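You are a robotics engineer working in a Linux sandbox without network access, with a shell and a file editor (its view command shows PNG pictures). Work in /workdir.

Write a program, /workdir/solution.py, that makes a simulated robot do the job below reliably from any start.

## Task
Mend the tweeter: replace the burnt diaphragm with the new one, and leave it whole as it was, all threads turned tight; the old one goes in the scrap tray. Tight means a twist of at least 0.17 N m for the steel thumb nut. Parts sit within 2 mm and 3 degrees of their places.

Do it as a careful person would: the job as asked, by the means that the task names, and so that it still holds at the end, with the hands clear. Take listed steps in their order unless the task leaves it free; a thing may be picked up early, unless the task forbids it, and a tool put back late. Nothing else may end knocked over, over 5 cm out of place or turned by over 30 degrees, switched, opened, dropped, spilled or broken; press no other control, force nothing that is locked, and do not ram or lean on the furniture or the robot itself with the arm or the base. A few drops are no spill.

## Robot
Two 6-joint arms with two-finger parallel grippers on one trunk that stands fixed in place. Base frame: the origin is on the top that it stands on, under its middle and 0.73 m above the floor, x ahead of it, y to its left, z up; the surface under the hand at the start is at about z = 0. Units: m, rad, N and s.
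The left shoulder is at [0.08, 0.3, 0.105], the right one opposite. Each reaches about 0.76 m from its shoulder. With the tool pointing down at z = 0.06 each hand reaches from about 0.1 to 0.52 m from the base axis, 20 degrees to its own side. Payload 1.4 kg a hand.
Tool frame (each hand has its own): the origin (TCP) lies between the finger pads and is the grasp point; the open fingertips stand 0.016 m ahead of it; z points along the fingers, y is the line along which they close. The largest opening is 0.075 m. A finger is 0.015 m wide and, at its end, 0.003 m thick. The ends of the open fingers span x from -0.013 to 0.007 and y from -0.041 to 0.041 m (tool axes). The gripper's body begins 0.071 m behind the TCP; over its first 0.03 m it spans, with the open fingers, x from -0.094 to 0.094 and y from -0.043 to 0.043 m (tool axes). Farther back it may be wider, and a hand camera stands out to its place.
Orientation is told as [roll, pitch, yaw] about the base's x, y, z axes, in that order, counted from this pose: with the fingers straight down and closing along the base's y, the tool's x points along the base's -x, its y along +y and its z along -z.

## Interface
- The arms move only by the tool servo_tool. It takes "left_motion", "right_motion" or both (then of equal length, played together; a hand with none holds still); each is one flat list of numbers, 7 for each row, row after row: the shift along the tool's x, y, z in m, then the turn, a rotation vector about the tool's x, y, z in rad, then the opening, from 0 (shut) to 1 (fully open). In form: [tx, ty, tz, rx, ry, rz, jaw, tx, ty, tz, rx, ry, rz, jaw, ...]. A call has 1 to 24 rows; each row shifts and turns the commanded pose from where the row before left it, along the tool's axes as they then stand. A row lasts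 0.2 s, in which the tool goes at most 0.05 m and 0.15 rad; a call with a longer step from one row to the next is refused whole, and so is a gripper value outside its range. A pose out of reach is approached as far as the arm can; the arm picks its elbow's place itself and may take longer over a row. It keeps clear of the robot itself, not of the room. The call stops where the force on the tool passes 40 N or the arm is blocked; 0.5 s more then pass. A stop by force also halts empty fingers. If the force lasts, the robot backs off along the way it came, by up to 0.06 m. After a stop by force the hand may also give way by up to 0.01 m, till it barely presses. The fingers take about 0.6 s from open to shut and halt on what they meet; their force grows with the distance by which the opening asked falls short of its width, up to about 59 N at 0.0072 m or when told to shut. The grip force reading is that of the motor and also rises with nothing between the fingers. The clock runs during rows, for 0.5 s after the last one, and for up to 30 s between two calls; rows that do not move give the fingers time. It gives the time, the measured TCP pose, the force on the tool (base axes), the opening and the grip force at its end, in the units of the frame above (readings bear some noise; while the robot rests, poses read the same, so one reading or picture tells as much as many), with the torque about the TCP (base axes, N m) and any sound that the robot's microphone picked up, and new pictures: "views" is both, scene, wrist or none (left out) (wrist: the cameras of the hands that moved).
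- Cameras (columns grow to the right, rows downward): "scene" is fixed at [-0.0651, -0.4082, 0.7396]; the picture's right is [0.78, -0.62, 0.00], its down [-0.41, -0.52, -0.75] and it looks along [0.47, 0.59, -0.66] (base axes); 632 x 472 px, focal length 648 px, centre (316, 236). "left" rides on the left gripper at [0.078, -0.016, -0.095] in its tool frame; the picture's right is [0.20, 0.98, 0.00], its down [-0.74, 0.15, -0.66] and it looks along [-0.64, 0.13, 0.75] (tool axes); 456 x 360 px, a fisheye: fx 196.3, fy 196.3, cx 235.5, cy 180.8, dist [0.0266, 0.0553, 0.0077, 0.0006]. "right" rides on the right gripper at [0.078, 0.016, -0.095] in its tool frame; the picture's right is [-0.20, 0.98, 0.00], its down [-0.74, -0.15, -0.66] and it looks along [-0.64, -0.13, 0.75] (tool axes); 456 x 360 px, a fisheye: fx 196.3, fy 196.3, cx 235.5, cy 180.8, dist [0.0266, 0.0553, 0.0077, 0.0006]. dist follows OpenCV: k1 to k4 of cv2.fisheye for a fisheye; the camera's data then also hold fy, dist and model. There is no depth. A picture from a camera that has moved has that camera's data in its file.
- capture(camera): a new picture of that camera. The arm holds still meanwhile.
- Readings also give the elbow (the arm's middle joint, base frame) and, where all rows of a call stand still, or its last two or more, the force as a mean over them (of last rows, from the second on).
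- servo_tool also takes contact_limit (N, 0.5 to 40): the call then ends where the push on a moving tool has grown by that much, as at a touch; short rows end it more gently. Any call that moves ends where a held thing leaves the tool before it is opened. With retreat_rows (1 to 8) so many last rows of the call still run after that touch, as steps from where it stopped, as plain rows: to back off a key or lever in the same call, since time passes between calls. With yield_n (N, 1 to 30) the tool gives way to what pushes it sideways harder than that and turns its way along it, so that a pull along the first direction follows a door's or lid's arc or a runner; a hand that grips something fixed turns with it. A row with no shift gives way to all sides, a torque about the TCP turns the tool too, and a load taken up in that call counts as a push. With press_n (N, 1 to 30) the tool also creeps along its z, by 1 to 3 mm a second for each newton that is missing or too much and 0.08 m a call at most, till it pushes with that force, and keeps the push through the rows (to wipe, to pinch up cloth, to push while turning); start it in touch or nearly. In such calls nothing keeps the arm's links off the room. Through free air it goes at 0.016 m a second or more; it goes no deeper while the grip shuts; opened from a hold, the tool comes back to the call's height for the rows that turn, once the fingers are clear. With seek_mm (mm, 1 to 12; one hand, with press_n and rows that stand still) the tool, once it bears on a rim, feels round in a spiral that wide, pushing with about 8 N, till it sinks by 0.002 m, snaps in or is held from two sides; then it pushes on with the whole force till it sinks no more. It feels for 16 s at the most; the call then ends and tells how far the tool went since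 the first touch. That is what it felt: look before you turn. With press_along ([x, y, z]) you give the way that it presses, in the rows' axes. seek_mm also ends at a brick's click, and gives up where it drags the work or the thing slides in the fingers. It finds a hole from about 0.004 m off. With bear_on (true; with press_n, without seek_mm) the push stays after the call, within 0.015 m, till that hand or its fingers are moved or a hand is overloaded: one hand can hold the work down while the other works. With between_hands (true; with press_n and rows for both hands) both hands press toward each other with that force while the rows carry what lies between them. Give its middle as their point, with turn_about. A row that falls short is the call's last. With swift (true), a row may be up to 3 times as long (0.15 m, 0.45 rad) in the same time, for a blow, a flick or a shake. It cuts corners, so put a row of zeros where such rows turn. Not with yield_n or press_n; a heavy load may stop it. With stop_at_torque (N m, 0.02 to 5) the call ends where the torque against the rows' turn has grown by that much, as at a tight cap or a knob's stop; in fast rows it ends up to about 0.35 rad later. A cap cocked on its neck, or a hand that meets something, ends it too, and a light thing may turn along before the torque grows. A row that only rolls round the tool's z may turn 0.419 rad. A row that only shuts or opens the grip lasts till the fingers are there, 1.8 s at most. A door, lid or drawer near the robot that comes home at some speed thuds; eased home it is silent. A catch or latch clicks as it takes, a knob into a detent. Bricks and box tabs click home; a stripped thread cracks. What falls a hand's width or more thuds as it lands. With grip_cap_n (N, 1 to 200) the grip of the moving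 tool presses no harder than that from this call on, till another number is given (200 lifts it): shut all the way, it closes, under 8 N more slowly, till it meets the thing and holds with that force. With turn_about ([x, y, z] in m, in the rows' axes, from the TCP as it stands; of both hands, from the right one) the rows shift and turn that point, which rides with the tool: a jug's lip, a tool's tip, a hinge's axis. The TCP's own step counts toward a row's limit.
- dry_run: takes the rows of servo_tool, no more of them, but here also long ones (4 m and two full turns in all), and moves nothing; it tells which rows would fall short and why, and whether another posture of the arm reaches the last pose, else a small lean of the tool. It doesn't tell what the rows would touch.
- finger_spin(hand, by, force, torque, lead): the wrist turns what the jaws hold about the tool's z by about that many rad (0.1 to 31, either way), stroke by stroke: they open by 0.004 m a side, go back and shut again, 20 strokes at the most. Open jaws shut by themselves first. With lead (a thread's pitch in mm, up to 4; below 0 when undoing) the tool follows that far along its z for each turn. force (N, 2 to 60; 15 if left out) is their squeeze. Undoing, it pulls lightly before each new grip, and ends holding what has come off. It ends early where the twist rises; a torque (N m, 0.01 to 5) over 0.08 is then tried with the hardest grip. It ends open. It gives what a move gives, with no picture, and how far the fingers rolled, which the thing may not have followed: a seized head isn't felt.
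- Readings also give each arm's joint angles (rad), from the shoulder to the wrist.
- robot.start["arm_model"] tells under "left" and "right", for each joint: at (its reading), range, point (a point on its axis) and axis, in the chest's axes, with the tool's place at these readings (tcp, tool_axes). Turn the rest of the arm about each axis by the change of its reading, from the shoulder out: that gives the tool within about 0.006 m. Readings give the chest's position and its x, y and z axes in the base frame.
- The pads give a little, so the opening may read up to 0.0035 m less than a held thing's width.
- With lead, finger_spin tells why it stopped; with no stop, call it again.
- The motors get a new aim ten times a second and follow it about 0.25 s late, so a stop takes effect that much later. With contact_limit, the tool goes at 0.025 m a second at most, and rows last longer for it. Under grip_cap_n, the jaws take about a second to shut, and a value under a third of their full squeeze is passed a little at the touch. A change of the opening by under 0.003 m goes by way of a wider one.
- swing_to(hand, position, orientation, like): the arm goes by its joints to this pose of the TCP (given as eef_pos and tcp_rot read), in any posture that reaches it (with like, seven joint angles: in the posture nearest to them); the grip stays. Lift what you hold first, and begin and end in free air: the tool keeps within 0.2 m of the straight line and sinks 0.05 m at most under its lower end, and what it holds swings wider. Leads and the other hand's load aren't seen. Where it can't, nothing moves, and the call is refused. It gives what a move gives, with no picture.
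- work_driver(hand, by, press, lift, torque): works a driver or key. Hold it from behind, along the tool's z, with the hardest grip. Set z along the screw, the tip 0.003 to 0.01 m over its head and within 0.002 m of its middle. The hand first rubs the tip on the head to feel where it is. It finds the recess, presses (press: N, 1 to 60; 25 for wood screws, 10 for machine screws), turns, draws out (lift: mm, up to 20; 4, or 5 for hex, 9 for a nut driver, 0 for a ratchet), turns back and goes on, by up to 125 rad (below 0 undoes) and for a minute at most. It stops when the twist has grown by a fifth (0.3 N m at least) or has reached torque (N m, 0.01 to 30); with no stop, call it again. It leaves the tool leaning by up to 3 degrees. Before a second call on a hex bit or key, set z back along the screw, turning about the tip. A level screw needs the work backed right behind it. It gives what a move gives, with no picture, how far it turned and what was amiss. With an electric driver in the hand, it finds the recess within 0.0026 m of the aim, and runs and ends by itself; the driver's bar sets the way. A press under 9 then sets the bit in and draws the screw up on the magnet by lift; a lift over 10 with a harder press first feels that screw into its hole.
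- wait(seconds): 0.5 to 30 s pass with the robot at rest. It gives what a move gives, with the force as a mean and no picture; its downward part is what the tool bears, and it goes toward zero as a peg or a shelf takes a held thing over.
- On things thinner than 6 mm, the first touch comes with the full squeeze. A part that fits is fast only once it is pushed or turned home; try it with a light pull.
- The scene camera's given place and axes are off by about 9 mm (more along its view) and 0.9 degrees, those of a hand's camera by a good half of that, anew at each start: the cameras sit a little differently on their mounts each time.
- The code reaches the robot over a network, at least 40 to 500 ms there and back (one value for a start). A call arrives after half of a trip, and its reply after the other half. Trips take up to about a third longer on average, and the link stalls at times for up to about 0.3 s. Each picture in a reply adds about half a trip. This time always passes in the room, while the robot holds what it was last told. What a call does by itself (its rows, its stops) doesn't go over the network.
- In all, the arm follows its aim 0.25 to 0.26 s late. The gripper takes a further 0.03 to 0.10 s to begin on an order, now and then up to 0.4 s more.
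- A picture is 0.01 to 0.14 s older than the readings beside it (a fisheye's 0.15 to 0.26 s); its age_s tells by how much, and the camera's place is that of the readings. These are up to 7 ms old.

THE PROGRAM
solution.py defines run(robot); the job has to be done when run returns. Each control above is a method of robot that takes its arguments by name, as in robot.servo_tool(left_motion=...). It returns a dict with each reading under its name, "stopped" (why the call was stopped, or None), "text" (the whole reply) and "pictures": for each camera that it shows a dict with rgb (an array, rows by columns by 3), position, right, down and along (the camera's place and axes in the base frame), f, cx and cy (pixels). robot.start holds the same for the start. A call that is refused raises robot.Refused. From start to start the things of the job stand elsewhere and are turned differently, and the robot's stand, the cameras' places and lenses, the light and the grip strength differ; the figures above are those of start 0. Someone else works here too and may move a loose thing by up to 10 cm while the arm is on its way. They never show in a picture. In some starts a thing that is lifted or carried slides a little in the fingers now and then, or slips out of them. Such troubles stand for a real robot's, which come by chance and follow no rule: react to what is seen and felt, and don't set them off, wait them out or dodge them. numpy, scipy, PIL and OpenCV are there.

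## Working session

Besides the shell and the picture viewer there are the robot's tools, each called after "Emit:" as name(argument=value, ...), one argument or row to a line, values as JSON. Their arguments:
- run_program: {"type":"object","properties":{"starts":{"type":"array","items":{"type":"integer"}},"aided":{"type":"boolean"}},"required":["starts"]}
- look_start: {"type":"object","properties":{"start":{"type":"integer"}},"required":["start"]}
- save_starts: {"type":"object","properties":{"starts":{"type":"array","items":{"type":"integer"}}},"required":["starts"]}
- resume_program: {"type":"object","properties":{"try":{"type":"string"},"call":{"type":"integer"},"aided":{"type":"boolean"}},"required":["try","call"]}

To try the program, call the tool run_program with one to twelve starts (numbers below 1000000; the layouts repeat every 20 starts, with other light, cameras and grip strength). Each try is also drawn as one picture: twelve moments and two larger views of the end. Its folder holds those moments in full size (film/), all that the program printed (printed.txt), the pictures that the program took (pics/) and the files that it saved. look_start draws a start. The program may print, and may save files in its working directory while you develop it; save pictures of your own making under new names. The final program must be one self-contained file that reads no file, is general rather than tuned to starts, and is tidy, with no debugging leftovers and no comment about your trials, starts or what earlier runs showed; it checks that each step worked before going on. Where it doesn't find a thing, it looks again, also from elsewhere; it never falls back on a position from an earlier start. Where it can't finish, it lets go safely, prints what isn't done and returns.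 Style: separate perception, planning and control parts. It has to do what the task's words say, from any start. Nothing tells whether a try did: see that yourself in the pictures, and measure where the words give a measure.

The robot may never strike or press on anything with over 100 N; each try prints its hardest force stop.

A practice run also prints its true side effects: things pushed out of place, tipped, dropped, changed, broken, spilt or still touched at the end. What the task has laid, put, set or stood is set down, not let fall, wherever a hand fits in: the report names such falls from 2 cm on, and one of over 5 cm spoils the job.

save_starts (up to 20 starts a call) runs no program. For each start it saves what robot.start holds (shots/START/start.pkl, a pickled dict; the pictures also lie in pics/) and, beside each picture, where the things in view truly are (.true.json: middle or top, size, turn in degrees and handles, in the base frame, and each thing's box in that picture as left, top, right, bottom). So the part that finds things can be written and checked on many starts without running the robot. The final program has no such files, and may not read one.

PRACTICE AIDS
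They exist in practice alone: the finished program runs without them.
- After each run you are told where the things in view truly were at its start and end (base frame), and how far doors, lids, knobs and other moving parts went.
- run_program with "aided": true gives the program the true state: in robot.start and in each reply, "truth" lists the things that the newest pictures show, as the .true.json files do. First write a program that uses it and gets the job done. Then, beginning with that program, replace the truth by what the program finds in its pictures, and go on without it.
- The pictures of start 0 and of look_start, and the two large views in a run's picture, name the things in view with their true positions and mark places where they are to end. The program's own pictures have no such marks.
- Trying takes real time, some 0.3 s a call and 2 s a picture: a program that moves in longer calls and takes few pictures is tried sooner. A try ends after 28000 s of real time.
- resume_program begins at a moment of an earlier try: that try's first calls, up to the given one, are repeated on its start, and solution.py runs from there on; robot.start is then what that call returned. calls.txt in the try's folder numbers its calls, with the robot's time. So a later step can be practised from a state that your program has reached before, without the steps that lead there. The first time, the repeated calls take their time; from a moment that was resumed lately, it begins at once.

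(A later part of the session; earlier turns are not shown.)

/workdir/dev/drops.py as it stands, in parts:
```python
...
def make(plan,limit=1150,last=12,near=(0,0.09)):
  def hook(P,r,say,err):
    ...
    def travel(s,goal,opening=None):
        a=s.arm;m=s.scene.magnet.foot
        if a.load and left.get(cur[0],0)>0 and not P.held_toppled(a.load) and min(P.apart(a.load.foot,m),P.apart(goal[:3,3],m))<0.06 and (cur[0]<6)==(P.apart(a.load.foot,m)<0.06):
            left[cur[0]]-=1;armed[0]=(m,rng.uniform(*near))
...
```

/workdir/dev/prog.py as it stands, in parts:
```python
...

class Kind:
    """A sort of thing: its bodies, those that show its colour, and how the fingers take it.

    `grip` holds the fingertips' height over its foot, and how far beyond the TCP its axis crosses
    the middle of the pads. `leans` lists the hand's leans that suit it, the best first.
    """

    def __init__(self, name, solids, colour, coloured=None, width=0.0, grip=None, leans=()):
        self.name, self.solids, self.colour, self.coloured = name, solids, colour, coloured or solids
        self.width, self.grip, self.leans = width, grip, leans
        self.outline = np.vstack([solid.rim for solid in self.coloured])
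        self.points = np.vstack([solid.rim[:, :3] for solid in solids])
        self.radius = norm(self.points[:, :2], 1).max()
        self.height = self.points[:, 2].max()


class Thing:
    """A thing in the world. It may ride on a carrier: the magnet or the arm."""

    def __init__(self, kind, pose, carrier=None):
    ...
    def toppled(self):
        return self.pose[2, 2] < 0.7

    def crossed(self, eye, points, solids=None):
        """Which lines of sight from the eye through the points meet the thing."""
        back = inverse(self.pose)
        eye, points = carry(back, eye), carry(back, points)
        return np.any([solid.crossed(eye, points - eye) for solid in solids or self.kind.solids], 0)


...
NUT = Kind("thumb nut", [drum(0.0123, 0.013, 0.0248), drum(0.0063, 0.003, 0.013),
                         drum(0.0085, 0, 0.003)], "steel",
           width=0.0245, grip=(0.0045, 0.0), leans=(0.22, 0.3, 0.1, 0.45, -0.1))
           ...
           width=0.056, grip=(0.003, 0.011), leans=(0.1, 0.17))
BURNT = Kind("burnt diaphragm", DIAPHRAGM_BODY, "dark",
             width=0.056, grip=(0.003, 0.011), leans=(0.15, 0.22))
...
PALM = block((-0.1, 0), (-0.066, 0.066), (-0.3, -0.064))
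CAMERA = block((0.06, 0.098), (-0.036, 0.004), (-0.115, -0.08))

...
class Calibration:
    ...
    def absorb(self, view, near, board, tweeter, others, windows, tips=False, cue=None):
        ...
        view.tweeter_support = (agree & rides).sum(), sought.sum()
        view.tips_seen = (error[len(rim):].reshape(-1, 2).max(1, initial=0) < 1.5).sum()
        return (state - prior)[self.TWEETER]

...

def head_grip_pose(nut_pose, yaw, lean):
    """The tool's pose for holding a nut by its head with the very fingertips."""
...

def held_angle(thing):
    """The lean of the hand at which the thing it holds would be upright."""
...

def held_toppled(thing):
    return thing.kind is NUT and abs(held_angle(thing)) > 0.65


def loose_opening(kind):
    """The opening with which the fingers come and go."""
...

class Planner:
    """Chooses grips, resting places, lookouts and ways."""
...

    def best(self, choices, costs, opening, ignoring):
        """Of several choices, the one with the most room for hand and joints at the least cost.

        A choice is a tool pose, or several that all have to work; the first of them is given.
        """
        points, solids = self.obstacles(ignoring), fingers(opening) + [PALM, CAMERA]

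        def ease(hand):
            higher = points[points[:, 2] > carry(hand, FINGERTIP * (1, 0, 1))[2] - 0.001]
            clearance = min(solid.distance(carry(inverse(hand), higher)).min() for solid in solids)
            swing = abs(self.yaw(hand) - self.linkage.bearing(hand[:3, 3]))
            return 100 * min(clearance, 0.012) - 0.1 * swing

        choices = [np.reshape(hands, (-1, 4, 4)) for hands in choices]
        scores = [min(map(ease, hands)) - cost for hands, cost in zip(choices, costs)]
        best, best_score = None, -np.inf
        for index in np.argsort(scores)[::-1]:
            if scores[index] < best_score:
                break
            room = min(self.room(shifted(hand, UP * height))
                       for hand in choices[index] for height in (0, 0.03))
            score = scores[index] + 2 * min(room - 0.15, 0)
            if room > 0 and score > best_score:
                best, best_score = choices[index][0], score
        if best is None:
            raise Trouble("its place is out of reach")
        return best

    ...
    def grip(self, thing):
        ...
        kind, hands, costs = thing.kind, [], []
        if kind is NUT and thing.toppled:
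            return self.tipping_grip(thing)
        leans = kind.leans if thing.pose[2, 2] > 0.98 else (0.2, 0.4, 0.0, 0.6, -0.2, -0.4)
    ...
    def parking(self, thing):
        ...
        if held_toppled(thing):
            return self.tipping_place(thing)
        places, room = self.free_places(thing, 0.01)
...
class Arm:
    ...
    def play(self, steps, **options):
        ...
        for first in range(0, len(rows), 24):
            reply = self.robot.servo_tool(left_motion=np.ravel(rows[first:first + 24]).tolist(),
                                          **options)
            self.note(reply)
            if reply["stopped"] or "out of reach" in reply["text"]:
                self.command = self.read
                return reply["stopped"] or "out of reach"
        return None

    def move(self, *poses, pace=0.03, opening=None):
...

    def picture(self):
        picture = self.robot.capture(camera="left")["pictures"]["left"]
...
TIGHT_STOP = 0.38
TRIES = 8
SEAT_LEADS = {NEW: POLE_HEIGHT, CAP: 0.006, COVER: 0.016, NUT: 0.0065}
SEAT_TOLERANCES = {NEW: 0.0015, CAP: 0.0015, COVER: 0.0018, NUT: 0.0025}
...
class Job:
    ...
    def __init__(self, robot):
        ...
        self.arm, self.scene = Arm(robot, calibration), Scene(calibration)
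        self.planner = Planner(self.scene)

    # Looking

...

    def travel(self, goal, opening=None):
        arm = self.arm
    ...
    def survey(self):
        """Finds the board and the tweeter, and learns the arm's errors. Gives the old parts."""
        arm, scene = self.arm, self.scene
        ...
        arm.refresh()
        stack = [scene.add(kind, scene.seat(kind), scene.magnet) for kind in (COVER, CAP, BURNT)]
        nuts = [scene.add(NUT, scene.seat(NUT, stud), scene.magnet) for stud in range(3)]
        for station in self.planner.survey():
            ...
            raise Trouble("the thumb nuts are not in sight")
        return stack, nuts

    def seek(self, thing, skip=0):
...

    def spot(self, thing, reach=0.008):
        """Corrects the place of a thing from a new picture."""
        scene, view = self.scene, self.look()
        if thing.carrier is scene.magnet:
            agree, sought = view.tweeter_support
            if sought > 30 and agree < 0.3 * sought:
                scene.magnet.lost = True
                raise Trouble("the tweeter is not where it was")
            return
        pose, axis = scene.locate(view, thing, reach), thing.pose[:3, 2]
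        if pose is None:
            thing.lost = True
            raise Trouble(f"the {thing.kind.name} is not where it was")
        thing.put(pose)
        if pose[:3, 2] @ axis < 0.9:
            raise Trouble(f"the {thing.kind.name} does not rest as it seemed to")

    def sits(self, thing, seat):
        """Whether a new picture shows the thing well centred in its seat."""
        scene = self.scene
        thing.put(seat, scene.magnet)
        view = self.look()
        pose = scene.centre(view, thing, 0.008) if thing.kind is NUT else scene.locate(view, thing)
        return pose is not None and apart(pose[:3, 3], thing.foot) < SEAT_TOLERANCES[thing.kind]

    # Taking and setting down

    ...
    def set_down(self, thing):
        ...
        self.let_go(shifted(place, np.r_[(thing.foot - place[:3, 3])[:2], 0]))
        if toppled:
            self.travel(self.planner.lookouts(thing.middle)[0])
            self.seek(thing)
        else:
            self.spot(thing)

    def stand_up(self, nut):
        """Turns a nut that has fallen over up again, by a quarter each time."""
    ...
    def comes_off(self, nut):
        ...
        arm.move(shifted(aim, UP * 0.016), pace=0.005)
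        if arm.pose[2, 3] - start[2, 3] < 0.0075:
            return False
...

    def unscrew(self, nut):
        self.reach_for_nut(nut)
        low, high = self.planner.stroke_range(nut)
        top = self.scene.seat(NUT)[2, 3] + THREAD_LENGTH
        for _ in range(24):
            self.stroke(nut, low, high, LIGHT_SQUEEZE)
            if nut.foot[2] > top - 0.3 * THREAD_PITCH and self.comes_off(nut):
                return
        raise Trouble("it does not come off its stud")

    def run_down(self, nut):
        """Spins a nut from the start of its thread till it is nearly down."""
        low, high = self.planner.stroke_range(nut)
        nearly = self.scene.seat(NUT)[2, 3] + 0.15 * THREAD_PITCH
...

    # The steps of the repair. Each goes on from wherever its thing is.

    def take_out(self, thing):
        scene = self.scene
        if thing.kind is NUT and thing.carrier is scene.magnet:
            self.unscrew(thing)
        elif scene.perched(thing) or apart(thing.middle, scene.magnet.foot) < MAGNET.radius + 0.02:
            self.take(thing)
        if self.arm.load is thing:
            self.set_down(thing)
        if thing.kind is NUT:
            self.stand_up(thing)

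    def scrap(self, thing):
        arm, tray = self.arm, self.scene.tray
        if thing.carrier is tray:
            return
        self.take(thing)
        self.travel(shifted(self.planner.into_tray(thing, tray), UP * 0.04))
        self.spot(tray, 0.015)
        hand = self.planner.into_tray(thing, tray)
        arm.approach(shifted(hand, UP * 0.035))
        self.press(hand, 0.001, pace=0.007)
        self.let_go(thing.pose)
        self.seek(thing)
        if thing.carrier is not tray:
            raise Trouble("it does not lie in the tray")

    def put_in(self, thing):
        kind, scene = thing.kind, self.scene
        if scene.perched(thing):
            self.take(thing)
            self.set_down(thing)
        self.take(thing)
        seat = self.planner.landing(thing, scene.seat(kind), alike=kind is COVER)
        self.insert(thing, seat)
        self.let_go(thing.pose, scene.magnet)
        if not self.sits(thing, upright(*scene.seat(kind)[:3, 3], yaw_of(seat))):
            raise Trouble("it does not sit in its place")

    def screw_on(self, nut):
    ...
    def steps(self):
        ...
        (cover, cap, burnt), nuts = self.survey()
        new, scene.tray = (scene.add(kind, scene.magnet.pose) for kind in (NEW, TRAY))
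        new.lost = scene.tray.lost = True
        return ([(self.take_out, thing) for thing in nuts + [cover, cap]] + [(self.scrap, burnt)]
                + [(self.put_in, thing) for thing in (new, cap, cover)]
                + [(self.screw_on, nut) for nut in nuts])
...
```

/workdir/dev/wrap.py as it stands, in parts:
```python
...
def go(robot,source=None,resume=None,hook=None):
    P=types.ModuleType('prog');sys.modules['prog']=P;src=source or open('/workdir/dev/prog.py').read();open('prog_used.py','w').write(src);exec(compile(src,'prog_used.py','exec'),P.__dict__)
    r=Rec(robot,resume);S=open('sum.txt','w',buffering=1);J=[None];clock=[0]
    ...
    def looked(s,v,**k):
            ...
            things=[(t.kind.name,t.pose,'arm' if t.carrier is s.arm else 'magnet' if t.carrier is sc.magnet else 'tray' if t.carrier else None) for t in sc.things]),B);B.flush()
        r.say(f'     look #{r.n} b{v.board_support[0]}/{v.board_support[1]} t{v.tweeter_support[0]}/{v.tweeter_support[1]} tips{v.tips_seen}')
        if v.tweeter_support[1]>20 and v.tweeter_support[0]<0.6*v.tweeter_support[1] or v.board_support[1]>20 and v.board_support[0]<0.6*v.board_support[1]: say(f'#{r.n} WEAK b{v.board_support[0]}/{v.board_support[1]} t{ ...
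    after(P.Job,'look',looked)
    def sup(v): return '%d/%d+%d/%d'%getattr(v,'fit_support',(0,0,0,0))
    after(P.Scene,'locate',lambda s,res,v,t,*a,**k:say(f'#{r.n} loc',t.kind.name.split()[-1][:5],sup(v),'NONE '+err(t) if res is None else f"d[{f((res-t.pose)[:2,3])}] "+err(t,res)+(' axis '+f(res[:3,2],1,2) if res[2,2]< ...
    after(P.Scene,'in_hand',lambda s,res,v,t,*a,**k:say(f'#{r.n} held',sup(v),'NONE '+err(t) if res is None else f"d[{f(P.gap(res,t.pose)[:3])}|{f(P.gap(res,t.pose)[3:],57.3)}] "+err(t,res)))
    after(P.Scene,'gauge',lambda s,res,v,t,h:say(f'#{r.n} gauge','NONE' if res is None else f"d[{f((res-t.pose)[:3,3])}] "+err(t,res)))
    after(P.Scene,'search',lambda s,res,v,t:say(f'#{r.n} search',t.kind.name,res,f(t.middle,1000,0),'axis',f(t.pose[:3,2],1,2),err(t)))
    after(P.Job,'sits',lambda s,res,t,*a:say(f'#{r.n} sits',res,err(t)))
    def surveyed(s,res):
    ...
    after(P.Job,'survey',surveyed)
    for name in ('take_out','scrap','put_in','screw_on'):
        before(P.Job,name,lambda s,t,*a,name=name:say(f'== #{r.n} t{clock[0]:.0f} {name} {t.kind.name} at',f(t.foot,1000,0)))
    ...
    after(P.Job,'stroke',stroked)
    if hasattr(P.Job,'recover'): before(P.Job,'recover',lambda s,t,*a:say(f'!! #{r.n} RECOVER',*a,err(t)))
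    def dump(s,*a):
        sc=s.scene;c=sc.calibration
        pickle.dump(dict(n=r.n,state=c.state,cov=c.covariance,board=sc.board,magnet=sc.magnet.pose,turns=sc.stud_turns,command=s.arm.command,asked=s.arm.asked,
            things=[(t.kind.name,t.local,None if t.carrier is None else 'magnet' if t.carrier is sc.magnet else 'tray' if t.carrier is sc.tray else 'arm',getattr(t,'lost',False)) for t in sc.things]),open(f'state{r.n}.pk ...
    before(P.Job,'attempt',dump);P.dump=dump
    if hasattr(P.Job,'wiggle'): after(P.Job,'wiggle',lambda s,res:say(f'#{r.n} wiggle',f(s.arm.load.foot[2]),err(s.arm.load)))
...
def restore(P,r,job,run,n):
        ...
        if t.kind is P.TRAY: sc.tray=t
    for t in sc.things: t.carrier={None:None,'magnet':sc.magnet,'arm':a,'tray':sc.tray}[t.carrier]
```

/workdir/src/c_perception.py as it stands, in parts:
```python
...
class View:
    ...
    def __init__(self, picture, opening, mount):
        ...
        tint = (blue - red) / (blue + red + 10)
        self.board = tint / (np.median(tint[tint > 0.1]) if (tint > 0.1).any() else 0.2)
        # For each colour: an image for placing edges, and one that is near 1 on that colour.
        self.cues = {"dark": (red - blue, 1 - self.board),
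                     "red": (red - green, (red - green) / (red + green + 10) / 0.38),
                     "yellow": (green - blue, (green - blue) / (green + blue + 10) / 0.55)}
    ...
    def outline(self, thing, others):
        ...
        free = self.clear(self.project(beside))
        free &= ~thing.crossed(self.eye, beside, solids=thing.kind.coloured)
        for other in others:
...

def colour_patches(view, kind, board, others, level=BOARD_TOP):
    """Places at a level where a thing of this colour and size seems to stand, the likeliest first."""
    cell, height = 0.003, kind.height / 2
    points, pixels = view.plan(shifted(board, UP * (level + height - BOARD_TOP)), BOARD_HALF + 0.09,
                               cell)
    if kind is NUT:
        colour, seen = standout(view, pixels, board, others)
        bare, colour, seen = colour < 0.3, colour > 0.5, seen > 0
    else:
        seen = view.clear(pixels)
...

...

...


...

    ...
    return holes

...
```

```bash
cd /workdir && cat > /tmp/e1.py <<'E'
import sys;sys.path.insert(0,'/workdir/dev')
from ed import *
# ---- things
func(B,'Kind','''
class Kind:
    """A sort of thing: its bodies, those that show its colour, and how the fingers take it.

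    `grip` holds the fingertips' height over its foot, and how far beyond the TCP its axis crosses
    the middle of the pads. `leans` lists the hand's leans that suit it, the best first. `waist` is
    the height of the middle of its widest part.
    """

    def __init__(self, name, solids, colour=None, coloured=None, width=0.0, grip=None, leans=()):
        self.name, self.solids, self.colour = name, solids, colour
        self.coloured = solids if coloured is None else coloured
        self.width, self.grip, self.leans = width, grip, leans
        self.outline = np.vstack([np.zeros((0, 9))] + [solid.rim for solid in self.coloured])
        self.points = np.vstack([solid.rim[:, :3] for solid in solids])
        self.radius = norm(self.points[:, :2], 1).max()
        self.height = self.points[:, 2].max()
        self.waist = solids[0].corners[:, 2].mean()
''')
sub(B,'''        return self.pose[2, 2] < 0.7

    def crossed(self, eye, points, solids=None):
        """Which lines of sight from the eye through the points meet the thing."""
        back = inverse(self.pose)
        eye, points = carry(back, eye), carry(back, points)
        return np.any([solid.crossed(eye, points - eye) for solid in solids or self.kind.solids], 0)
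''','''        return self.pose[2, 2] < 0.6

    @property
    def astray(self):
        """Whether it is loose, but does not stand flat on the board."""
        return self.carrier is None and (self.pose[2, 2] < 0.995 or self.foot[2] > BOARD_TOP + 0.003)

    def depth(self, eye, points, solids=None):
        """Where lines of sight from the eye meet the thing: 1 is at the points themselves."""
        back = inverse(self.pose)
        eye, points = carry(back, eye), carry(back, points)
        return np.min([solid.meet(eye, points - eye)[0] for solid in solids or self.kind.solids], 0)

    def crossed(self, eye, points, solids=None):
        return np.isfinite(self.depth(eye, points, solids))


def resting(kind, axes, place):
    """The pose in which a thing with these axes rests with its middle over a place."""
    pose = frame(place - axes[:, 2] * kind.height / 2, axes)
    return shifted(pose, UP * (place[2] - carry(pose, kind.points)[:, 2].min()))
''')
sub(B,'''drum(0.0085, 0, 0.003)], "steel",''','''drum(0.0085, 0, 0.003)], coloured=[],''')
sub(B,'''BURNT = Kind("burnt diaphragm", DIAPHRAGM_BODY, "dark",''','''BURNT = Kind("burnt diaphragm", DIAPHRAGM_BODY, "brown",''')
sub(B,'''CAMERA = block(''','''HEEL = np.array([-0.094, 0.0, -0.071])
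CAMERA = block(''')
# ---- perception
sub(C,'''        self.board = tint / (np.median(tint[tint > 0.1]) if (tint > 0.1).any() else 0.2)
''','''        bluish = tint >= min(0.1, tint.max())
        self.board = tint / max(np.median(tint[bluish]), 0.1)
        redness = (red - green) / (red + green + 10)
        brown = (ndimage.gaussian_filter(redness, 0.8) - np.median(redness[bluish]) - 0.12) / 0.085
        brown = np.clip(brown, 0, 1) * (brown < 2.5) * (self.grey < 0.8 * np.median(self.grey[bluish]))
''')
sub(C,'''(red - green) / (red + green + 10) / 0.38),''','''redness / 0.38),
                     "brown": (50 * brown, brown),''')
func(C,'colour_patches','''
def colour_patches(view, kind, board, others, level=BOARD_TOP):
    """Places at a level where a thing of this colour and size seems to stand, each with a score."""
    cell, height = 0.003, kind.height / 2
    points, pixels = view.plan(shifted(board, UP * (level + height - BOARD_TOP)),
                               BOARD_HALF + (0.06, 0), cell)
    if kind is NUT:
        colour, seen = standout(view, pixels, board, others)
        bare, colour, seen = colour < 0.3, colour > 0.5, seen > 0
    else:
        seen = view.clear(pixels)
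        for other in others:
            seen &= ~other.crossed(view.eye, points)
        bare = view.sample(view.board, pixels) > 0.5
        colour = view.sample(view.cues[kind.colour][1], pixels) > 0.65
    if kind.colour == "dark":
        seen &= beyond_board(board, view.on_level(pixels, BOARD_TOP)) < -0.004
        for name in ("red", "yellow"):
            colour &= view.sample(view.cues[name][1], pixels) < 0.6

    def share(mask, kernel):
        return cv2.filter2D((mask & seen).astype(np.float32), -1, kernel / kernel.sum())

    inner, outer = disc(kind.radius, cell), disc(kind.radius * 1.9, cell, kind.radius * 1.4)
    score = share(colour, inner) - share(bare, inner) - share(colour, outer)
    peaks = (score == ndimage.maximum_filter(score, int(kind.radius / cell) * 2)) & (score > 0.25)
    return sorted(zip(points[peaks] - UP * height, score[peaks]), key=lambda patch: -patch[1])[:6]
''')
func(C,'nut_response','''
def nut_response(shade, cell, edge=0.0123, even=0.008):
    """High in the middle of a disc that has a dark bore, an edge at one radius and none at another."""
    core = cv2.GaussianBlur(shade, (0, 0), 0.0009 / cell)
    around = np.sort(ring_samples(core, 0.0052, cell, 12), -1)
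    bore = np.clip(around[..., 1] - core, 0, 0.35)
    bore += 0.3 * np.clip(ring_contrast(shade, 0.0025, cell, 12), -0.1, 0.5).mean(-1)
    wanted, unwanted = (np.minimum(np.abs(ring_contrast(shade, radius, cell, 24)), 0.3).mean(-1)
                        for radius in (edge, even))
    return bore + 1.5 * (wanted - unwanted)


def flange_response(shade, cell):
    """High in the middle of a nut that stands on its head."""
    return nut_response(shade, cell, 0.0085, 0.0123)
''')
sub(C,'''each as a point of the cover and its pixel."""''','''as marks: view, point of the cover, pixel."""''')
sub(C,"holes.append((point, pixel))","holes.append((view, point, pixel))")
func(C,'find_bore','''
def find_bore(view, nut, reach):
    """The pixel of the bore in the upper end of a standing nut, and its score."""
    if nut.toppled:
        return find_mark(view, nut.pose, reach, flange_response, 14 * reach)
    return find_mark(view, nut.pose @ frame(UP * NUT.height), reach, nut_response, 14 * reach)


def match_standing(view, nut, reach):
    """The middle of a nut that stands on a known level near its place, and the score of its bore."""
    pixel, score = find_bore(view, nut, reach)
    if pixel is None:
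        return nut.middle, 0.0
    return view.on_level(pixel, nut.middle[2] + NUT.height / 2) - UP * NUT.height / 2, score
''')
func(C,'resting','@@')
sub(C,'@@\n\n\n','')
func(C,'match_nut','''
def match_lying(view, nut, reach, board, others):
    """The middle of a nut that lies near its place as it is turned, and the share that bears it out."""
    scale = view.focal / norm(nut.middle - view.eye)
    size, margin = int(0.021 * scale), int(reach * scale) + 1
    steps = np.arange(-size - margin, size + margin + 1)
    pixels = np.stack(np.meshgrid(steps, steps), -1) + view.project(nut.middle)
    seen, known = standout(view, pixels, board, others)
    look = steel_look(view, nut, pixels[margin:-margin, margin:-margin])
    gain = (cv2.matchTemplate(2 * seen, look, cv2.TM_CCORR)
            - cv2.matchTemplate(known, look * look, cv2.TM_CCORR))
    row, column = np.unravel_index(gain.argmax(), gain.shape)
    around = seen[row:row + 2 * size + 1, column:column + 2 * size + 1][look < 0.01]
    return (view.on_level(pixels[row + size, column + size], nut.middle[2]),
            gain.max() / (look * look).sum() - around.mean())
''')
func(C,'fit','''
def fit(views, thing, spread, others, windows, marks=(), axes=np.eye(3), pivot=0.0):
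    """The thing's pose that fits its outline and marks best, and the share that bears it out.

    `spread` tells how far it may have shifted along and turned about `axes`; it turns about the
    point that lies `pivot` above its foot.
    """
    state, information = np.zeros(6), np.diag(1 / np.square(spread))
    middle = thing.pose @ frame(UP * pivot)
    colour = "dark" if thing.kind in (NUT, TRAY) else thing.kind.colour

    def pose(x):
        return nudged(middle, np.r_[axes @ x[:3], axes @ x[3:]]) @ frame(-UP * pivot)

    def residuals(x):
        now = pose(x)
        return np.concatenate(
            [((view.project(carry(now, rim[:, :3])) - found) * normals).sum(1)
             for view, rim, found, normals in edges]
            + [view.project(carry(now, point)) - pixel for view, point, pixel in marks])

    for window in windows:
        edges, sought = [], 0
        for view in views:
            outline = view.outline(Thing(thing.kind, pose(state)), others)
            shown, found, normals = view.edges(placed(pose(state), outline), view.cues[colour], window)
            edges.append((view, outline[shown], found, normals))
            sought += max(len(outline), 40 if thing.kind is TRAY else 24)
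        count = sum(len(rim) for _, rim, _, _ in edges)
        noise = np.r_[np.full(count, 0.6), np.full(2 * len(marks), 0.3)]
        state = robust_step(residuals, state, np.zeros(6), information, noise, window)[0]
    agree = np.abs(residuals(state)) < 1
    return pose(state), (agree[:count].sum() + 6 * agree[count:].reshape(-1, 2).all(1).sum()) / sought
''')
sub(C,'''        free &= ~thing.crossed(self.eye, beside, solids=thing.kind.coloured)''','''        free &= ~thing.crossed(self.eye, beside, thing.kind.coloured)''')
meth(C,'perched','@@');sub(C,'@@\n\n','')
sub(C,'''        for place in colour_patches(view, MAGNET, self.board, loose, BOARD_TOP if closed else -0.005):
''','''        level = BOARD_TOP if closed else -0.005
        for place, _ in colour_patches(view, MAGNET, self.board, loose, level):
''')
s=open(C).read();i=s.index('    def hiders(');j=s.index('def borne_out')
open(C,'w').write(s[:i]+'''    def hiders(self, thing):
        """The things that would spoil this one's outline."""
        return [other for other in self.besides(thing) if thing.kind not in (NEW, CAP, BURNT)
                or other.points[:, 2].max() > thing.points[:, 2].max() + 0.001
                and other.kind is not MAGNET]

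    def match(self, views, thing, reach, free=False):
        """The pose of a resting thing within reach of its place, and the share that bears it out.

        Only a `free` one may also rest higher or lower, or be tilted otherwise, than it is thought to.
        """
        kind, others = thing.kind, self.hiders(thing)
        spread = np.r_[2 * reach, 2 * reach, (0.02, 0.3, 0.3) if free else (2e-4, 2e-3, 2e-3), 0.3]
        windows = [window for window in (30, 16) if window < 1600 * reach] + [10, 5, 2.5, 2]
        if kind is TRAY:
            starts = [(thing.pose @ upright(0, 0, 0, eighths * np.pi / 4), []) for eighths in range(4)]
        elif kind is COVER:
            pose = fit(views, thing, spread, others, windows, pivot=kind.waist)[0]
            turns = [pose @ upright(0, 0, 0, turned) for turned in (0, 0.7, -0.7)[:1 + 2 * free]]
            starts = [(start, [hole for view in views
                               for hole in find_holes(view, Thing(COVER, start), reach)])
                      for start in turns]
            windows = windows[-3:]
        else:
            starts = [(thing.pose, [])]
        return max((fit(views, Thing(kind, start), spread, others, windows, holes, pivot=kind.waist)
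                    for start, holes in starts), key=lambda result: result[1])

    def match_nut(self, views, nut, reach):
        """The pose of a nut that rests near its place as it is thought to, and how well it shows."""
        if abs(nut.pose[2, 2]) > 0.6:
            found = [match_standing(view, nut, reach) for view in views]
        else:
            found = [match_lying(view, nut, reach, self.board, self.besides(nut)) for view in views]
        middles, scores = np.array([middle for middle, _ in found]), [score for _, score in found]
        discord = max(norm(middles[0] - middles[-1]) - 0.004, 0)
        return shifted(nut.pose, middles.mean(0) - nut.middle), np.mean(scores) - 50 * discord

    def locate(self, view, thing, reach=0.008):
        """The pose of a thing that rests within reach of where it is thought to be, or None."""
        if thing.kind is NUT:
            pose, score = self.match_nut([view], thing, reach)
            return pose if score > 0.45 else None
        pose, support = self.match([view], thing, reach)
        return pose if support > 0.52 else None

    def gauge(self, view, nut, height):
        """The pose of an upright nut whose foot is at a known height, or None."""
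        guess = Thing(NUT, shifted(nut.pose, UP * (height - nut.foot[2])))
        pose, score = self.match_nut([view], guess, 0.01)
        return pose if score > 0.12 else None

    def in_hand(self, view, thing, tool):
        """The pose of a held thing, which may have slid or swung between the pads, or None."""
        spread, marks = np.r_[0.001, 0.0005, 0.003, 0.01, 0.05, 0.02], []
        if thing.kind is NUT:
            pixel, score = find_bore(view, thing, 0.016)
            marks = [(view, UP * NUT.height, pixel)] if score > 0.12 else []
        elif thing.kind is COVER and thing.foot[2] > BOARD_TOP + 0.05:
            marks = find_holes(view, thing, 0.008)
        pose, support = fit([view], thing, spread, self.hiders(thing), (10, 5, 2.5, 2), marks,
                            turn(UP * hand_yaw(tool)), thing.kind.grip[0] + 0.005)
        return pose if support >= (0.2 if thing.kind is NUT else 0.5) else None

    # Seeking what is lost

    def find_on_stud(self, view, nut):
        """Looks for a nut on the studs that no other nut is known to be on."""
        for stud in self.free_studs(nut):
            guess = Thing(NUT, shifted(self.seat(NUT, stud), UP * THREAD_LENGTH / 2))
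            if find_bore(view, guess, 0.004)[1] > 0.5:
                nut.put(shifted(guess.pose, UP * THREAD_LENGTH / 2), self.magnet)
                return True
        return False

    def find_in_tray(self, view, thing):
        """Looks in the tray for a patch of the thing's size that is neither tray nor board."""
        cell, height = 0.002, thing.kind.height / 2
        points, pixels = view.plan(shifted(self.tray.pose, UP * (TRAY_WALL + height)), TRAY_HALF, cell)
        foreign = (view.clear(pixels) & (view.sample(view.cues["yellow"][1], pixels) < 0.45)
                   & (view.sample(view.board, pixels) < 0.5))
        kernel = disc(0.8 * thing.kind.radius, cell)
        share = cv2.filter2D(foreign.astype(np.float32), -1, kernel / kernel.sum(),
                             borderType=cv2.BORDER_CONSTANT)
        if share.max() < 0.75:
            return False
        thing.put(upright(*(points[share > share.max() - 0.05].mean(0) - UP * height)), self.tray)
        return True

    def find_tray(self, view):
        matches = [self.match([view], guess, 0.015) for guess in self.guesses(view, self.tray)]
        pose, support = max(matches, key=lambda result: result[1], default=(None, 0))
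        if support > 0.52:
            self.tray.put(pose)
        return support > 0.52

    def find(self, view, thing, joints):
        """Finds what one picture is enough for: the tweeter, the tray, and parts that are on them."""
        if thing is self.magnet:
            return self.find_tweeter(view, joints)
        if thing is self.tray:
            return self.find_tray(view)
        return (thing.kind is NUT and self.find_on_stud(view, thing)
                or thing.kind is BURNT and self.find_in_tray(view, thing))

    def guesses(self, view, thing):
        """Where a picture seems to show a lost thing, as upright things, the likeliest first."""
        kind, known = thing.kind, self.besides(thing)
        if kind is NUT:
            levels = [BOARD_TOP] + [other.foot[2] + COVER_TOP for other in known if other.kind is COVER]
            patches = [(np.r_[place[:2], self.ground(place)], score) for level in levels
                       for place, score in colour_patches(view, kind, self.board, known, level)
                       if abs(self.ground(place) - level) < 0.015]
        else:
            patches = colour_patches(view, kind, self.board, known)
        if kind not in (NUT, TRAY):
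            loose = [other for other in known if self.magnet not in (other, other.carrier)]
            patches += [(place, score) for level in (0.025, 0.055)
                        for place, score in colour_patches(view, kind, self.board, loose, level)
                        if apart(place, self.magnet.foot) < MAGNET.radius + kind.radius]
        patches.sort(key=lambda patch: 0.5 * (beyond_board(self.board, patch[0]) > -0.01) - patch[1])
        return [Thing(kind, upright(*place)) for place, _ in patches]

    def identify_nut(self, views, guess):
        """A standing nut is told by the rings round its bore, a lying one by its whole look."""

        def match(tilt, yaw, place, reach=0.016):
            axes = turn(UP * yaw) @ turn((0, tilt, 0))
            nut = Thing(NUT, resting(NUT, axes, np.r_[place[:2], guess.foot[2]]))
            pose, score = self.match_nut(views, nut, reach)
            return score, yaw, Thing(NUT, pose)

        def best(matches):
            return max(matches, key=lambda result: result[0])

        score, _, nut = best(match(tilt, 0, guess.foot) for tilt in (0, np.pi))
        if score > 0.55:
            return nut.pose
        _, yaw, nut = best(match(np.pi / 2, step * np.pi / 8, guess.foot) for step in range(16))
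        score, _, nut = best(match(np.pi / 2, yaw + step * 0.08, nut.middle, 0.005)
                             for step in range(-3, 4))
        return nut.pose if score > 0.4 else None

    def identify(self, views, guess):
        """The pose of a thing that two close views show near a guess, however it rests, or None."""
        kind = guess.kind
        if kind is NUT:
            return self.identify_nut(views, guess)
        tilts = [np.zeros(3)] + [0.6 * heading(quarters * np.pi / 2) for quarters in range(4)]
        starts = [Thing(kind, resting(kind, turn(tilt), guess.foot)) for tilt in tilts]
        pose, support = max((self.match(views, start, 0.02, free=True) for start in starts),
                            key=lambda result: result[1])
        lowest = Thing(kind, pose).points[:, 2].min() - self.ground(pose[:3, 3])
        if support < 0.52 or lowest < -0.008:
            return None
        if pose[2, 2] > 0.99 and lowest < 0.004:
            flat = upright(*pose[:2, 3], self.ground(pose[:3, 3]), yaw_of(pose))
            return self.match(views, Thing(kind, flat), 0.005)[0]
        return pose


'''+s[j:])
# ---- planning
func(D,'head_grip_pose','''
def waist_grip_pose(kind, pose, yaw, lean):
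    """The tool's pose for holding a thing by its widest part with the very fingertips."""
    hand = hand_pose(carry(pose, UP * kind.waist), yaw, lean) @ frame((0.001, 0, -0.009))
    lowest = min(carry(hand, FINGER[:4] * (1, 0, 1))[:, 2]) - min(carry(pose, kind.points)[:, 2])
    return shifted(hand, UP * max(-lowest, 0))
''')
func(D,'held_angle','@@');sub(D,'@@\n\n\n','')
func(D,'held_toppled','''
def held_toppled(thing):
    """Whether a thing is held so askew that it cannot be set down the usual way."""
    return thing.local[2, 2] > -np.cos(0.65)
''')
meth(D,'best','''
    def best(self, choices, costs, opening, ignoring):
        """Of several choices, the one with the most room for hand and joints at the least cost.

        A choice is a tool pose, or several that all have to work; the first of them is given.
        """
        points, solids = self.obstacles(ignoring), fingers(opening) + [PALM, CAMERA]

        def ease(hand):
            swing = abs(self.yaw(hand) - self.linkage.bearing(hand[:3, 3]))
            return 100 * min(clearance(hand, solids, points), 0.012) - 0.1 * swing

        choices = [np.reshape(hands, (-1, 4, 4)) for hands in choices]
        scores = [min(map(ease, hands)) - cost for hands, cost in zip(choices, costs)]
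        best, best_score = None, -np.inf
        for index in np.argsort(scores)[::-1]:
            if scores[index] < best_score:
                break
            room = min(self.room(shifted(hand, UP * height))
                       for hand in choices[index] for height in (0, 0.03))
            score = scores[index] + 2 * min(room - 0.15, 0)
            if room > 0 and score > best_score:
                best, best_score = choices[index][0], score
        if best is None:
            raise Trouble("its place is out of reach")
        return best
''')
sub(D,'''class Planner:''','''def clearance(hand, solids, points):
    """How far the hand's bodies stay from those points that rise above its fingertips."""
    higher = points[points[:, 2] > carry(hand, FINGERTIP * (1, 0, 1))[2] - 0.001]
    return min(solid.distance(carry(inverse(hand), higher)).min(initial=1.0) for solid in solids)


class Planner:''')
sub(D,'''        if kind is NUT and thing.toppled:
            return''','''        if thing.toppled and kind is not COVER:
            return''')
meth(D,'tipping_grip','''
    def tipping_grip(self, thing):
        """The tool's pose for taking a toppled thing, if possible leaning so that it can be turned up."""
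        kind, axis, hands, costs = thing.kind, thing.pose[:3, 2], [], []
        on_head = axis[2] < -0.6
        ways = np.arange(4) * np.pi / 2 if kind is NUT else np.array([0, np.pi])
        for yaw in self.yaws(thing.pose) if on_head else np.arctan2(axis[1], axis[0]) + ways:
            for lean in TIPPING_LEAN + np.arange(9) * 0.15:
                useful = lean < TIPPING_LEAN + 0.2 and (on_head or heading(yaw) @ axis > 0.5)
                hands.append(waist_grip_pose(kind, thing.pose, yaw, lean))
                costs.append(lean - TIPPING_LEAN if useful else 0.6 + 0.5 * abs(lean - 0.2))
        return self.best(hands, costs, loose_opening(kind), thing)
''')
meth(D,'tipping_place','''
    def tipping_place(self, thing):
        """The pose in which a toppled thing is put down: turned up by a quarter where the grip
        allows it, and placed so that the next grip will allow it."""
        kind = thing.kind

        def held(lean, yaw=0.0, place=np.zeros(3)):
            return resting(kind, (hand_pose(place, yaw, lean) @ thing.local)[:3, :3], place)

        def quarters(lean):
            return np.arccos(np.clip(held(lean)[2, 2], -1, 1)) / (np.pi / 2)

        def cost(lean):
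            askew, heel = abs(wrap(quarters(lean), 1)), carry(held(lean) @ inverse(thing.local), HEEL)
            return (round(quarters(lean)) + askew + 0.02 * abs(lean - 0.2)
                    + 3 * (askew > 0.25) + 9 * (heel[2] < 0.005))

        lean = min(np.arange(TIPPING_LEAN, 0.81, 0.05), key=cost)
        left, axis = round(quarters(lean)), held(lean)[:3, 2]
        own = np.arctan2(axis[1], axis[0]) if left == 1 else 0.0
        places, room = self.free_places(thing, 0.035)
        choices, costs = [], []
        for place in places[room > min(0.035, room.max() - 0.01)]:
            for turned in (1.45, -1.45, 1.7, -1.7) if left else (0, 0.6, -0.6, 1.2, -1.2):
                yaw = self.linkage.bearing(place) + turned
                pose = held(lean, yaw - own, place)
                following = waist_grip_pose(kind, pose, yaw, TIPPING_LEAN if left else kind.leans[0])
                choices.append([pose @ inverse(thing.local), following])
                costs.append(apart(place, thing.foot))
        return self.best(choices, costs, loose_opening(kind), thing) @ thing.local
''')
s=open(D).read().rstrip('\n')
open(D,'w').write(s+'''

    def closeups(self, thing):
        """Two tool poses that give the camera a near and free view of a thing from different sides."""
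        place, others = thing.middle, self.scene.besides(thing)
        points, solids = self.obstacles(thing), fingers(MAX_OPENING) + [PALM, CAMERA]
        height = max([place[2] + 0.085] + [other.points[:, 2].max() + 0.035 for other in others
                                           if apart(other.middle, place) < other.kind.radius + 0.08])
        options = []
        for yaw in self.yaws(thing.pose):
            hand = self.reachable(hand_pose(np.r_[place[:2], height] + 0.02 * heading(yaw), yaw, 0.1))
            eye = (hand @ self.calibration.mount())[:3, 3]
            hidden = np.min([other.depth(eye, thing.points) for other in others], 0) < 0.95
            if self.room(hand) > 0 and clearance(hand, solids, points) > 0.01:
                swing = abs(yaw - self.linkage.bearing(place))
                options.append((yaw, 3 * hidden.mean() + 0.2 * swing ** 2 + 1 + hand[2, 2], hand))
        pairs = [(0.7 * abs(second[0] - first[0] - 1.8) + first[1] + second[1], [first[2], second[2]])
                 for first in options for second in options if second[0] > first[0] + 0.5]
        return min(pairs, key=lambda pair: pair[0], default=(0, []))[1]
''')
E
python3 /tmp/e1.py && sed -n '/^class Arm/,/def refresh/p' src/e_control.py | head -5
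```

```text
class Arm:
    """Moves the left arm. All poses are true ones; the calibration turns them into readings."""

    def __init__(self, robot, calibration):
        self.robot, self.calibration, self.linkage = robot, calibration, calibration.linkage
```

```bash
cd /workdir && cat > /tmp/e2.py <<'E'
import sys;sys.path.insert(0,'/workdir/dev')
from ed import *
sub(E,'''    def picture(self):''','''    def lower(self):
        """Lowers the tool straight down till it touches something."""
        self.play([(shifted(self.aim, UP * (0.01 - self.aim[2, 3])), self.asked)], contact_limit=10)

    def picture(self):''')
sub(E,'''            reply = self.robot.servo_tool(left_motion=np.ravel(rows[first:first + 24]).tolist(),
                                          **options)
            self.note(reply)
''','''            try:
                reply = self.robot.servo_tool(
                    left_motion=np.ravel(rows[first:first + 24]).tolist(), **options)
            except self.robot.Refused as refusal:
                self.command = self.read
                raise Trouble(f"the arm refused to move: {refusal}") from refusal
            self.note(reply)
''')
sub(F,'TRIES = 8\n','MOST_STEPS = 70\nMOST_MISHAPS_IN_A_ROW = 8\n')
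sub(F,'''        self.planner = Planner(self.scene)
''','''        self.planner = Planner(self.scene)
        self.parts, self.done = [], set()
''')
sub(F,'''    def travel(self, goal, opening=None):''','''    def look_from(self, hand):
        self.travel(hand, MAX_OPENING)
        return self.look()

    def travel(self, goal, opening=None):''')
sub(F,'''learns the arm's errors. Gives the old parts."""''','''learns the arm's errors, and lists the parts."""''')
sub(F,'''        stack = [scene.add(kind, scene.seat(kind), scene.magnet) for kind in (COVER, CAP, BURNT)]
''','''        cover, cap, burnt = (scene.add(kind, scene.seat(kind), scene.magnet)
                             for kind in (COVER, CAP, BURNT))
''')
sub(F,'''        return stack, nuts
''','''        new, scene.tray = (scene.add(kind, scene.magnet.pose) for kind in (NEW, TRAY))
        new.lost = scene.tray.lost = True
        self.parts = [burnt, new, cap, cover] + nuts
''')
meth(F,'seek','''
    def seek(self, thing):
        """Looks for a thing from here, and then from one lookout after another.

        What seems to be a loose part is only believed once two close views bear it out.
        """
        scene, tried, thing.lost = self.scene, [], True
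        for lookout in [None] + self.planner.lookouts(thing.middle):
            view = self.look() if lookout is None else self.look_from(lookout)
            if scene.find(view, thing, self.arm.joints):
                thing.lost = False
                return
            for guess in scene.guesses(view, thing)[:3] if thing in self.parts else []:
                if any(norm(guess.foot - place) < 0.015 for place in tried):
                    continue
                tried.append(guess.foot)
                views = [self.look_from(hand) for hand in self.planner.closeups(guess)]
                pose = scene.identify(views, guess) if views else None
                if pose is not None:
                    thing.put(pose)
                    thing.lost = False
                    return
        raise Trouble(f"the {thing.kind.name} is not in sight")
''')
meth(F,'spot','''
    def spot(self, thing, reach=0.008):
        """Corrects the place of a thing from a new picture."""
        scene, view = self.scene, self.look()
        if thing.carrier is scene.magnet:
            agree, sought = view.tweeter_support
            if sought > 30 and agree < 0.3 * sought:
                scene.magnet.lost = True
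                raise Trouble("the tweeter is not where it was")
            return
        pose = scene.locate(view, thing, min(reach, 0.005) if thing.astray else reach)
        if pose is not None:
            thing.put(pose)
        elif not thing.astray:
            thing.lost = True
            raise Trouble(f"the {thing.kind.name} is not where it was")
''')
meth(F,'sits','''
    def sits(self, thing, seat):
        """Whether a new picture shows the thing well centred in its seat."""
        scene = self.scene
        thing.put(seat, scene.magnet)
        view = self.look()
        pose = scene.gauge(view, thing, seat[2, 3]) if thing.kind is NUT else scene.locate(view, thing)
        return pose is not None and apart(pose[:3, 3], thing.foot) < SEAT_TOLERANCES[thing.kind]
''')
sub(F,'''        if toppled:
            self.travel(self.planner.lookouts(thing.middle)[0])
            self.seek(thing)
        else:
            self.spot(thing)
''','''        if toppled:
            thing.lost = True
            self.travel(self.planner.lookouts(thing.middle)[0])
        else:
            self.spot(thing)
''')
meth(F,'stand_up','@@');sub(F,'@@\n\n','')
meth(F,'unscrew','''
    def unscrew(self, nut):
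        """Turns a nut up its stud till it follows a pull."""
        self.reach_for_nut(nut)
        self.arm.set_fingers(NUT.width - LIGHT_SQUEEZE)
        low, high = self.planner.stroke_range(nut)
        top = self.scene.seat(NUT)[2, 3] + THREAD_LENGTH
        for _ in range(24):
            if nut.foot[2] > top - 0.3 * THREAD_PITCH and self.comes_off(nut):
                return
            self.stroke(nut, low, high, LIGHT_SQUEEZE)
        raise Trouble("it does not come off its stud")
''')
sub(F,'''        if arm.pose[2, 3] - start[2, 3] < 0.0075:''','''        if arm.pose[2, 3] - start[2, 3] < 0.0075 or not arm.holds(NUT):''')
s=open(F).read();i=s.index('    # The steps of the repair')
open(F,'w').write(s[:i]+'''    # The steps of the repair

    def put_aside(self, thing):
        self.done.discard(thing)
        if thing.kind is NUT and thing.carrier is self.scene.magnet:
            self.unscrew(thing)
        else:
            self.take(thing)
        self.set_down(thing)

    def scrap(self, thing):
        arm, tray = self.arm, self.scene.tray
        if thing.carrier is not tray:
            self.take(thing)
            self.travel(shifted(self.planner.into_tray(thing, tray), UP * 0.04))
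            self.spot(tray, 0.015)
            hand = self.planner.into_tray(thing, tray)
            arm.approach(shifted(hand, UP * 0.035))
            self.press(hand, 0.001, pace=0.007)
            self.let_go(thing.pose)
            self.seek(thing)
        if thing.carrier is not tray:
            raise Trouble("it does not lie in the tray")
        self.done.add(thing)

    def put_in(self, thing):
        """Lays a part in its seat, or, if it is there, makes sure that it still sits well."""
        kind, scene = thing.kind, self.scene
        if thing.carrier is scene.magnet:
            self.travel((self.planner.closeups(thing) or self.planner.lookouts(thing.foot))[0])
            seat = thing.pose
        else:
            self.take(thing)
            seat = self.planner.landing(thing, scene.seat(kind), alike=kind is COVER)
            self.insert(thing, seat)
            self.let_go(thing.pose, scene.magnet)
        if not self.sits(thing, upright(*scene.seat(kind)[:3, 3], yaw_of(seat))):
            raise Trouble("it does not sit in its place")
        self.done.add(thing)

    def screw_on(self, nut):
        arm, scene = self.arm, self.scene
        if nut.carrier is scene.magnet:
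            self.reach_for_nut(nut)
        else:
            self.take(nut)
            start = shifted(scene.seat(NUT, scene.free_studs(nut)[0]), UP * THREAD_LENGTH)
            start = inverse(scene.magnet.pose) @ self.planner.landing(nut, start)
            self.insert(nut, scene.magnet.pose @ start)
            view, start = self.look(), scene.magnet.pose @ start
            seen = scene.gauge(view, nut, start[2, 3])
            if seen is None or apart(seen[:3, 3], start[:3, 3]) > 0.0025:
                raise Trouble("it is not on its stud")
            arm.load = None
            nut.put(start, scene.magnet)
            arm.set_fingers(loose_opening(NUT))
            self.run_down(nut)
        self.tighten(nut)
        arm.load, seat = nut, upright(*nut.foot[:2], scene.seat(NUT)[2, 3])
        self.let_go(seat, scene.magnet)
        if not self.sits(nut, seat):
            raise Trouble("it is not down on the cover")
        self.done.add(nut)

    # The order of the steps

    def next_step(self):
        """The step that is due and the thing it is for, or None when all is done.

        The parts are listed from the bottom up. Before the lowest one that is not done is seen to,
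        whatever sits above it or lies astray is put aside.
        """
        scene = self.scene
        if self.arm.load:
            return self.set_down, self.arm.load
        for thing in [scene.magnet] + scene.things:
            if thing.lost:
                return self.seek, thing
        for index, part in enumerate(self.parts):
            if part not in self.done:
                for other in reversed(self.parts[index:]):
                    if other.astray or other.carrier is scene.magnet and other.kind is not part.kind:
                        return self.put_aside, other
                return {BURNT: self.scrap, NUT: self.screw_on}.get(part.kind, self.put_in), part
        return None

    def recover(self, thing):
        """After a mishap a part is sought anew unless it is still held, and the one below checked."""
        arm = self.arm
        if thing.kind in (CAP, COVER):
            self.done.discard(self.parts[self.parts.index(thing) - 1])
        if arm.load and arm.holds(thing.kind):
            return
        if arm.load:
            thing.put(upright(*thing.foot[:2], BOARD_TOP))
        arm.load, thing.lost = None, True
        arm.set_fingers(max(arm.asked, loose_opening(thing.kind)))

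    def mend(self):
        self.survey()
        mishaps = 0
        for _ in range(MOST_STEPS):
            if (due := self.next_step()) is None:
                return
            step, thing = due
            try:
                step(thing)
                if step not in (self.seek, self.set_down):
                    mishaps = 0
            except Trouble as trouble:
                print(f"{thing.kind.name}: {trouble}")
                self.recover(thing)
                mishaps += 1
                if mishaps == MOST_MISHAPS_IN_A_ROW:
                    raise
        raise Trouble("too many steps had to be done again")

    def withdraw(self):
        """Leaves the hand empty, open and clear of the things."""
        arm = self.arm
        if arm.load:
            arm.lower()
            self.let_go(arm.load.pose)
        if self.scene.magnet:
            self.travel(self.planner.overviews()[0], MAX_OPENING)

    def undone(self):
        """What is still wanting, in words."""
        wanted = {BURNT: "in the scrap tray", NUT: "screwed on tight"}
        return [f"the {part.kind.name} is not {wanted.get(part.kind, 'in its place')}"
                for part in self.parts if part not in self.done]


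def run(robot):
    job = Job(robot)
    try:
        job.mend()
        print("The tweeter is mended.")
    except Exception as trouble:
        print(f"Given up: {trouble}. Not done: {'; '.join(job.undone()) or 'the whole repair'}.")
    try:
        job.withdraw()
    except Trouble as trouble:
        print(f"The hand could not be drawn clear: {trouble}.")
''')
E
python3 /tmp/e2.py && python3 - <<'E'
import sys;sys.path.insert(0,'/workdir/dev')
from ed import *
W='/workdir/dev/wrap.py'
sub(W,"""    def sup(v): return '%d/%d+%d/%d'%getattr(v,'fit_support',(0,0,0,0))
""","""    last=[0];ofit=P.fit
    def fit(*a,**k):
        res=ofit(*a,**k);last[0]=max(last[0],res[1]);return res
    P.fit=fit
    after(P.Scene,'match_nut',lambda s,res,*a,**k:last.__setitem__(0,max(last[0],res[1])))
    def sup(v=None):
        x=last[0];last[0]=0;return '%.2f'%x
""")
sub(W,"""say(f'#{r.n} gauge','NONE'""","""say(f'#{r.n} gauge',sup(),'NONE'""")
sub(W,"""    after(P.Scene,'search',lambda s,res,v,t:say(f'#{r.n} search',t.kind.name,res,f(t.middle,1000,0),'axis',f(t.pose[:3,2],1,2),err(t)))
""","""    after(P.Scene,'find',lambda s,res,v,t,j:say(f'#{r.n} found',t.kind.name,f(t.middle,1000,0),sup(),err(t)) if res else None)
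    after(P.Scene,'identify',lambda s,res,v,t:say(f'#{r.n} ident',t.kind.name,'guess',f(t.foot,1000,0),sup(),'NONE '+err(t) if res is None else 'axis '+f(res[:3,2],1,2)+' '+err(t,res)))
    after(P.Planner,'closeups',lambda s,res,t:None if res else say(f'#{r.n} no closeups',f(t.foot,1000,0)))
""")
sub(W,"('take_out','scrap'","('put_aside','scrap'")
sub(W,"""    if hasattr(P.Job,'recover'): before(P.Job,'recover',lambda s,t,*a:say(f'!! #{r.n} RECOVER',*a,err(t)))
""","""    def printed(*a):
        print(*a);e=sys.exc_info()[1]
        say(f'!! #{r.n}',*a,'' if e is None or isinstance(e,P.Trouble) else 'CRASH '+' | '.join(l.strip() for l in traceback.format_exc().split('\\n') if 'prog_used' in l)[-400:]+repr(e))
    P.print=printed
""")
sub(W,"before(P.Job,'attempt',dump)","before(P.Job,'next_step',dump)")
sub(W,"turns=sc.stud_turns,command","done=[t in s.done for t in sc.things],turns=sc.stud_turns,command")
sub(W,"""    for t in sc.things: t.carrier={""","""    T=sc.things;job.parts=[T[2],T[6],T[1],T[0]]+T[3:6];job.done={t for t,d in zip(T,D.get('done',[])) if d}
    for t in sc.things: t.carrier={""")
sub(W," tips{v.tips_seen}","")
sub(C,"        view.tips_seen = (error[len(rim):].reshape(-1, 2).max(1, initial=0) < 1.5).sum()\n","")
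E
python3 dev/build.py; cat dev/fake.py | head -70; python3 -m pyflakes dev/prog.py 2>&1 | head
```

```text
"""Offline smoke test of planning and control: an ideal arm, and perception that always agrees."""
import sys,time;sys.path.insert(0,'/workdir/dev')
import prog as P,numpy as np
from rec import load
from scipy.spatial.transform import Rotation
S=load('009_start10')[0][2]
class R:
    start=S;Refused=ValueError;n=0;t=0
    def __init__(s):
        s.T=P.frame(S['left_eef_pos'],Rotation.from_euler('xyz',S['left_tcp_rot']).as_matrix()@P.TOOL_DOWN);s.L=P.Linkage(S,'left');s.q=s.L.home
    def capture(s,camera): s.n+=1;return S
    def servo_tool(s,left_motion=None,right_motion=None,**k):
        s.n+=1
        if right_motion: return S
        for row in np.reshape(left_motion,(-1,7)):
            assert P.norm(row[:3])<0.05 and P.norm(row[3:6])<(0.45 if k.get('swift') else 0.15) and 0<=row[6]<=1
            s.T=s.T@P.frame(row[:3],P.turn(row[3:6]));s.q,m=s.L.solve(s.T,s.q);s.t+=0.2
            if m>1e-4 or np.minimum(s.q-s.L.limits[:,0],s.L.limits[:,1]-s.q).min()<0.02: print('   limit',s.n,s.T[:3,3].round(3),round(m,4),s.q.round(2))
        q=np.zeros(7);q[s.L.used]=s.q;s.t+=0.7
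        return {'left_eef_pos':s.T[:3,3].copy(),'left_tcp_rot':Rotation.from_matrix(s.T[:3,:3]@P.TOOL_DOWN).as_euler('xyz'),'left_joint angles':q,'left_opening':row[6]*0.075+0.003,'left_grip_force':20,'left_ft_torque':[0,0,0.4],'stopped':None,'text':''}
r=R();D=[float(x) for x in sys.argv[1:]] or [0.337,0.199,0.387,-0.145,1.57]
def fb(s,v,j): s.board=P.upright(0.357,0.065,0.011);return True
def ft(s,v,j): s.magnet=P.Thing(P.MAGNET,P.upright(0.367,0.065,0.011));s.stud_turns=[0]*3;return True
P.Scene.find_board=fb;P.Scene.find_tweeter=ft;P.Scene.observe=lambda *a,**k:None;P.Scene.find_studs=lambda *a:None
P.Scene.locate=lambda s,v,t,*a:t.pose;P.Scene.in_hand=lambda s,v,t,*a:t.pose
def search(s,v,t):
    if t.kind is P.BURNT: t.put(t.pose,s.tray)
    elif t.kind is P.NEW: t.put(P.upright(*D[:2],0.011))
    elif t.kind is P.TRAY: t.put(P.upright(*D[2:4],0.011,D[4]))
    return True
P.Scene.search=search;P.View.tweeter_support=(0,0);P.Scene.centre=lambda s,v,t,*a:t.pose
ob=P.Planner.best
def best(s,hands,costs,o,ig):
    t=time.time();h=ob(s,hands,costs,o,ig);pts=s.obstacles(ig);hi=pts[pts[:,2]>P.carry(h,P.FINGERTIP*(1,0,1))[2]-0.001]
    print(ig.kind.name,h[:3,3].round(3),'yaw %.2f lean %.2f clear %.1f room %.2f %.2fs'%(P.hand_yaw(h),np.arccos(-h[2,2]),1000*min(x.distance(P.carry(P.inverse(h),hi)).min() for x in P.fingers(o)+[P.PALM,P.CAMERA]),s.room(h),time.time()-t));return h
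P.Planner.best=best
t=time.time();P.run(r);print(r.n,r.t,time.time()-t)
python3.13: No module named pyflakes
```

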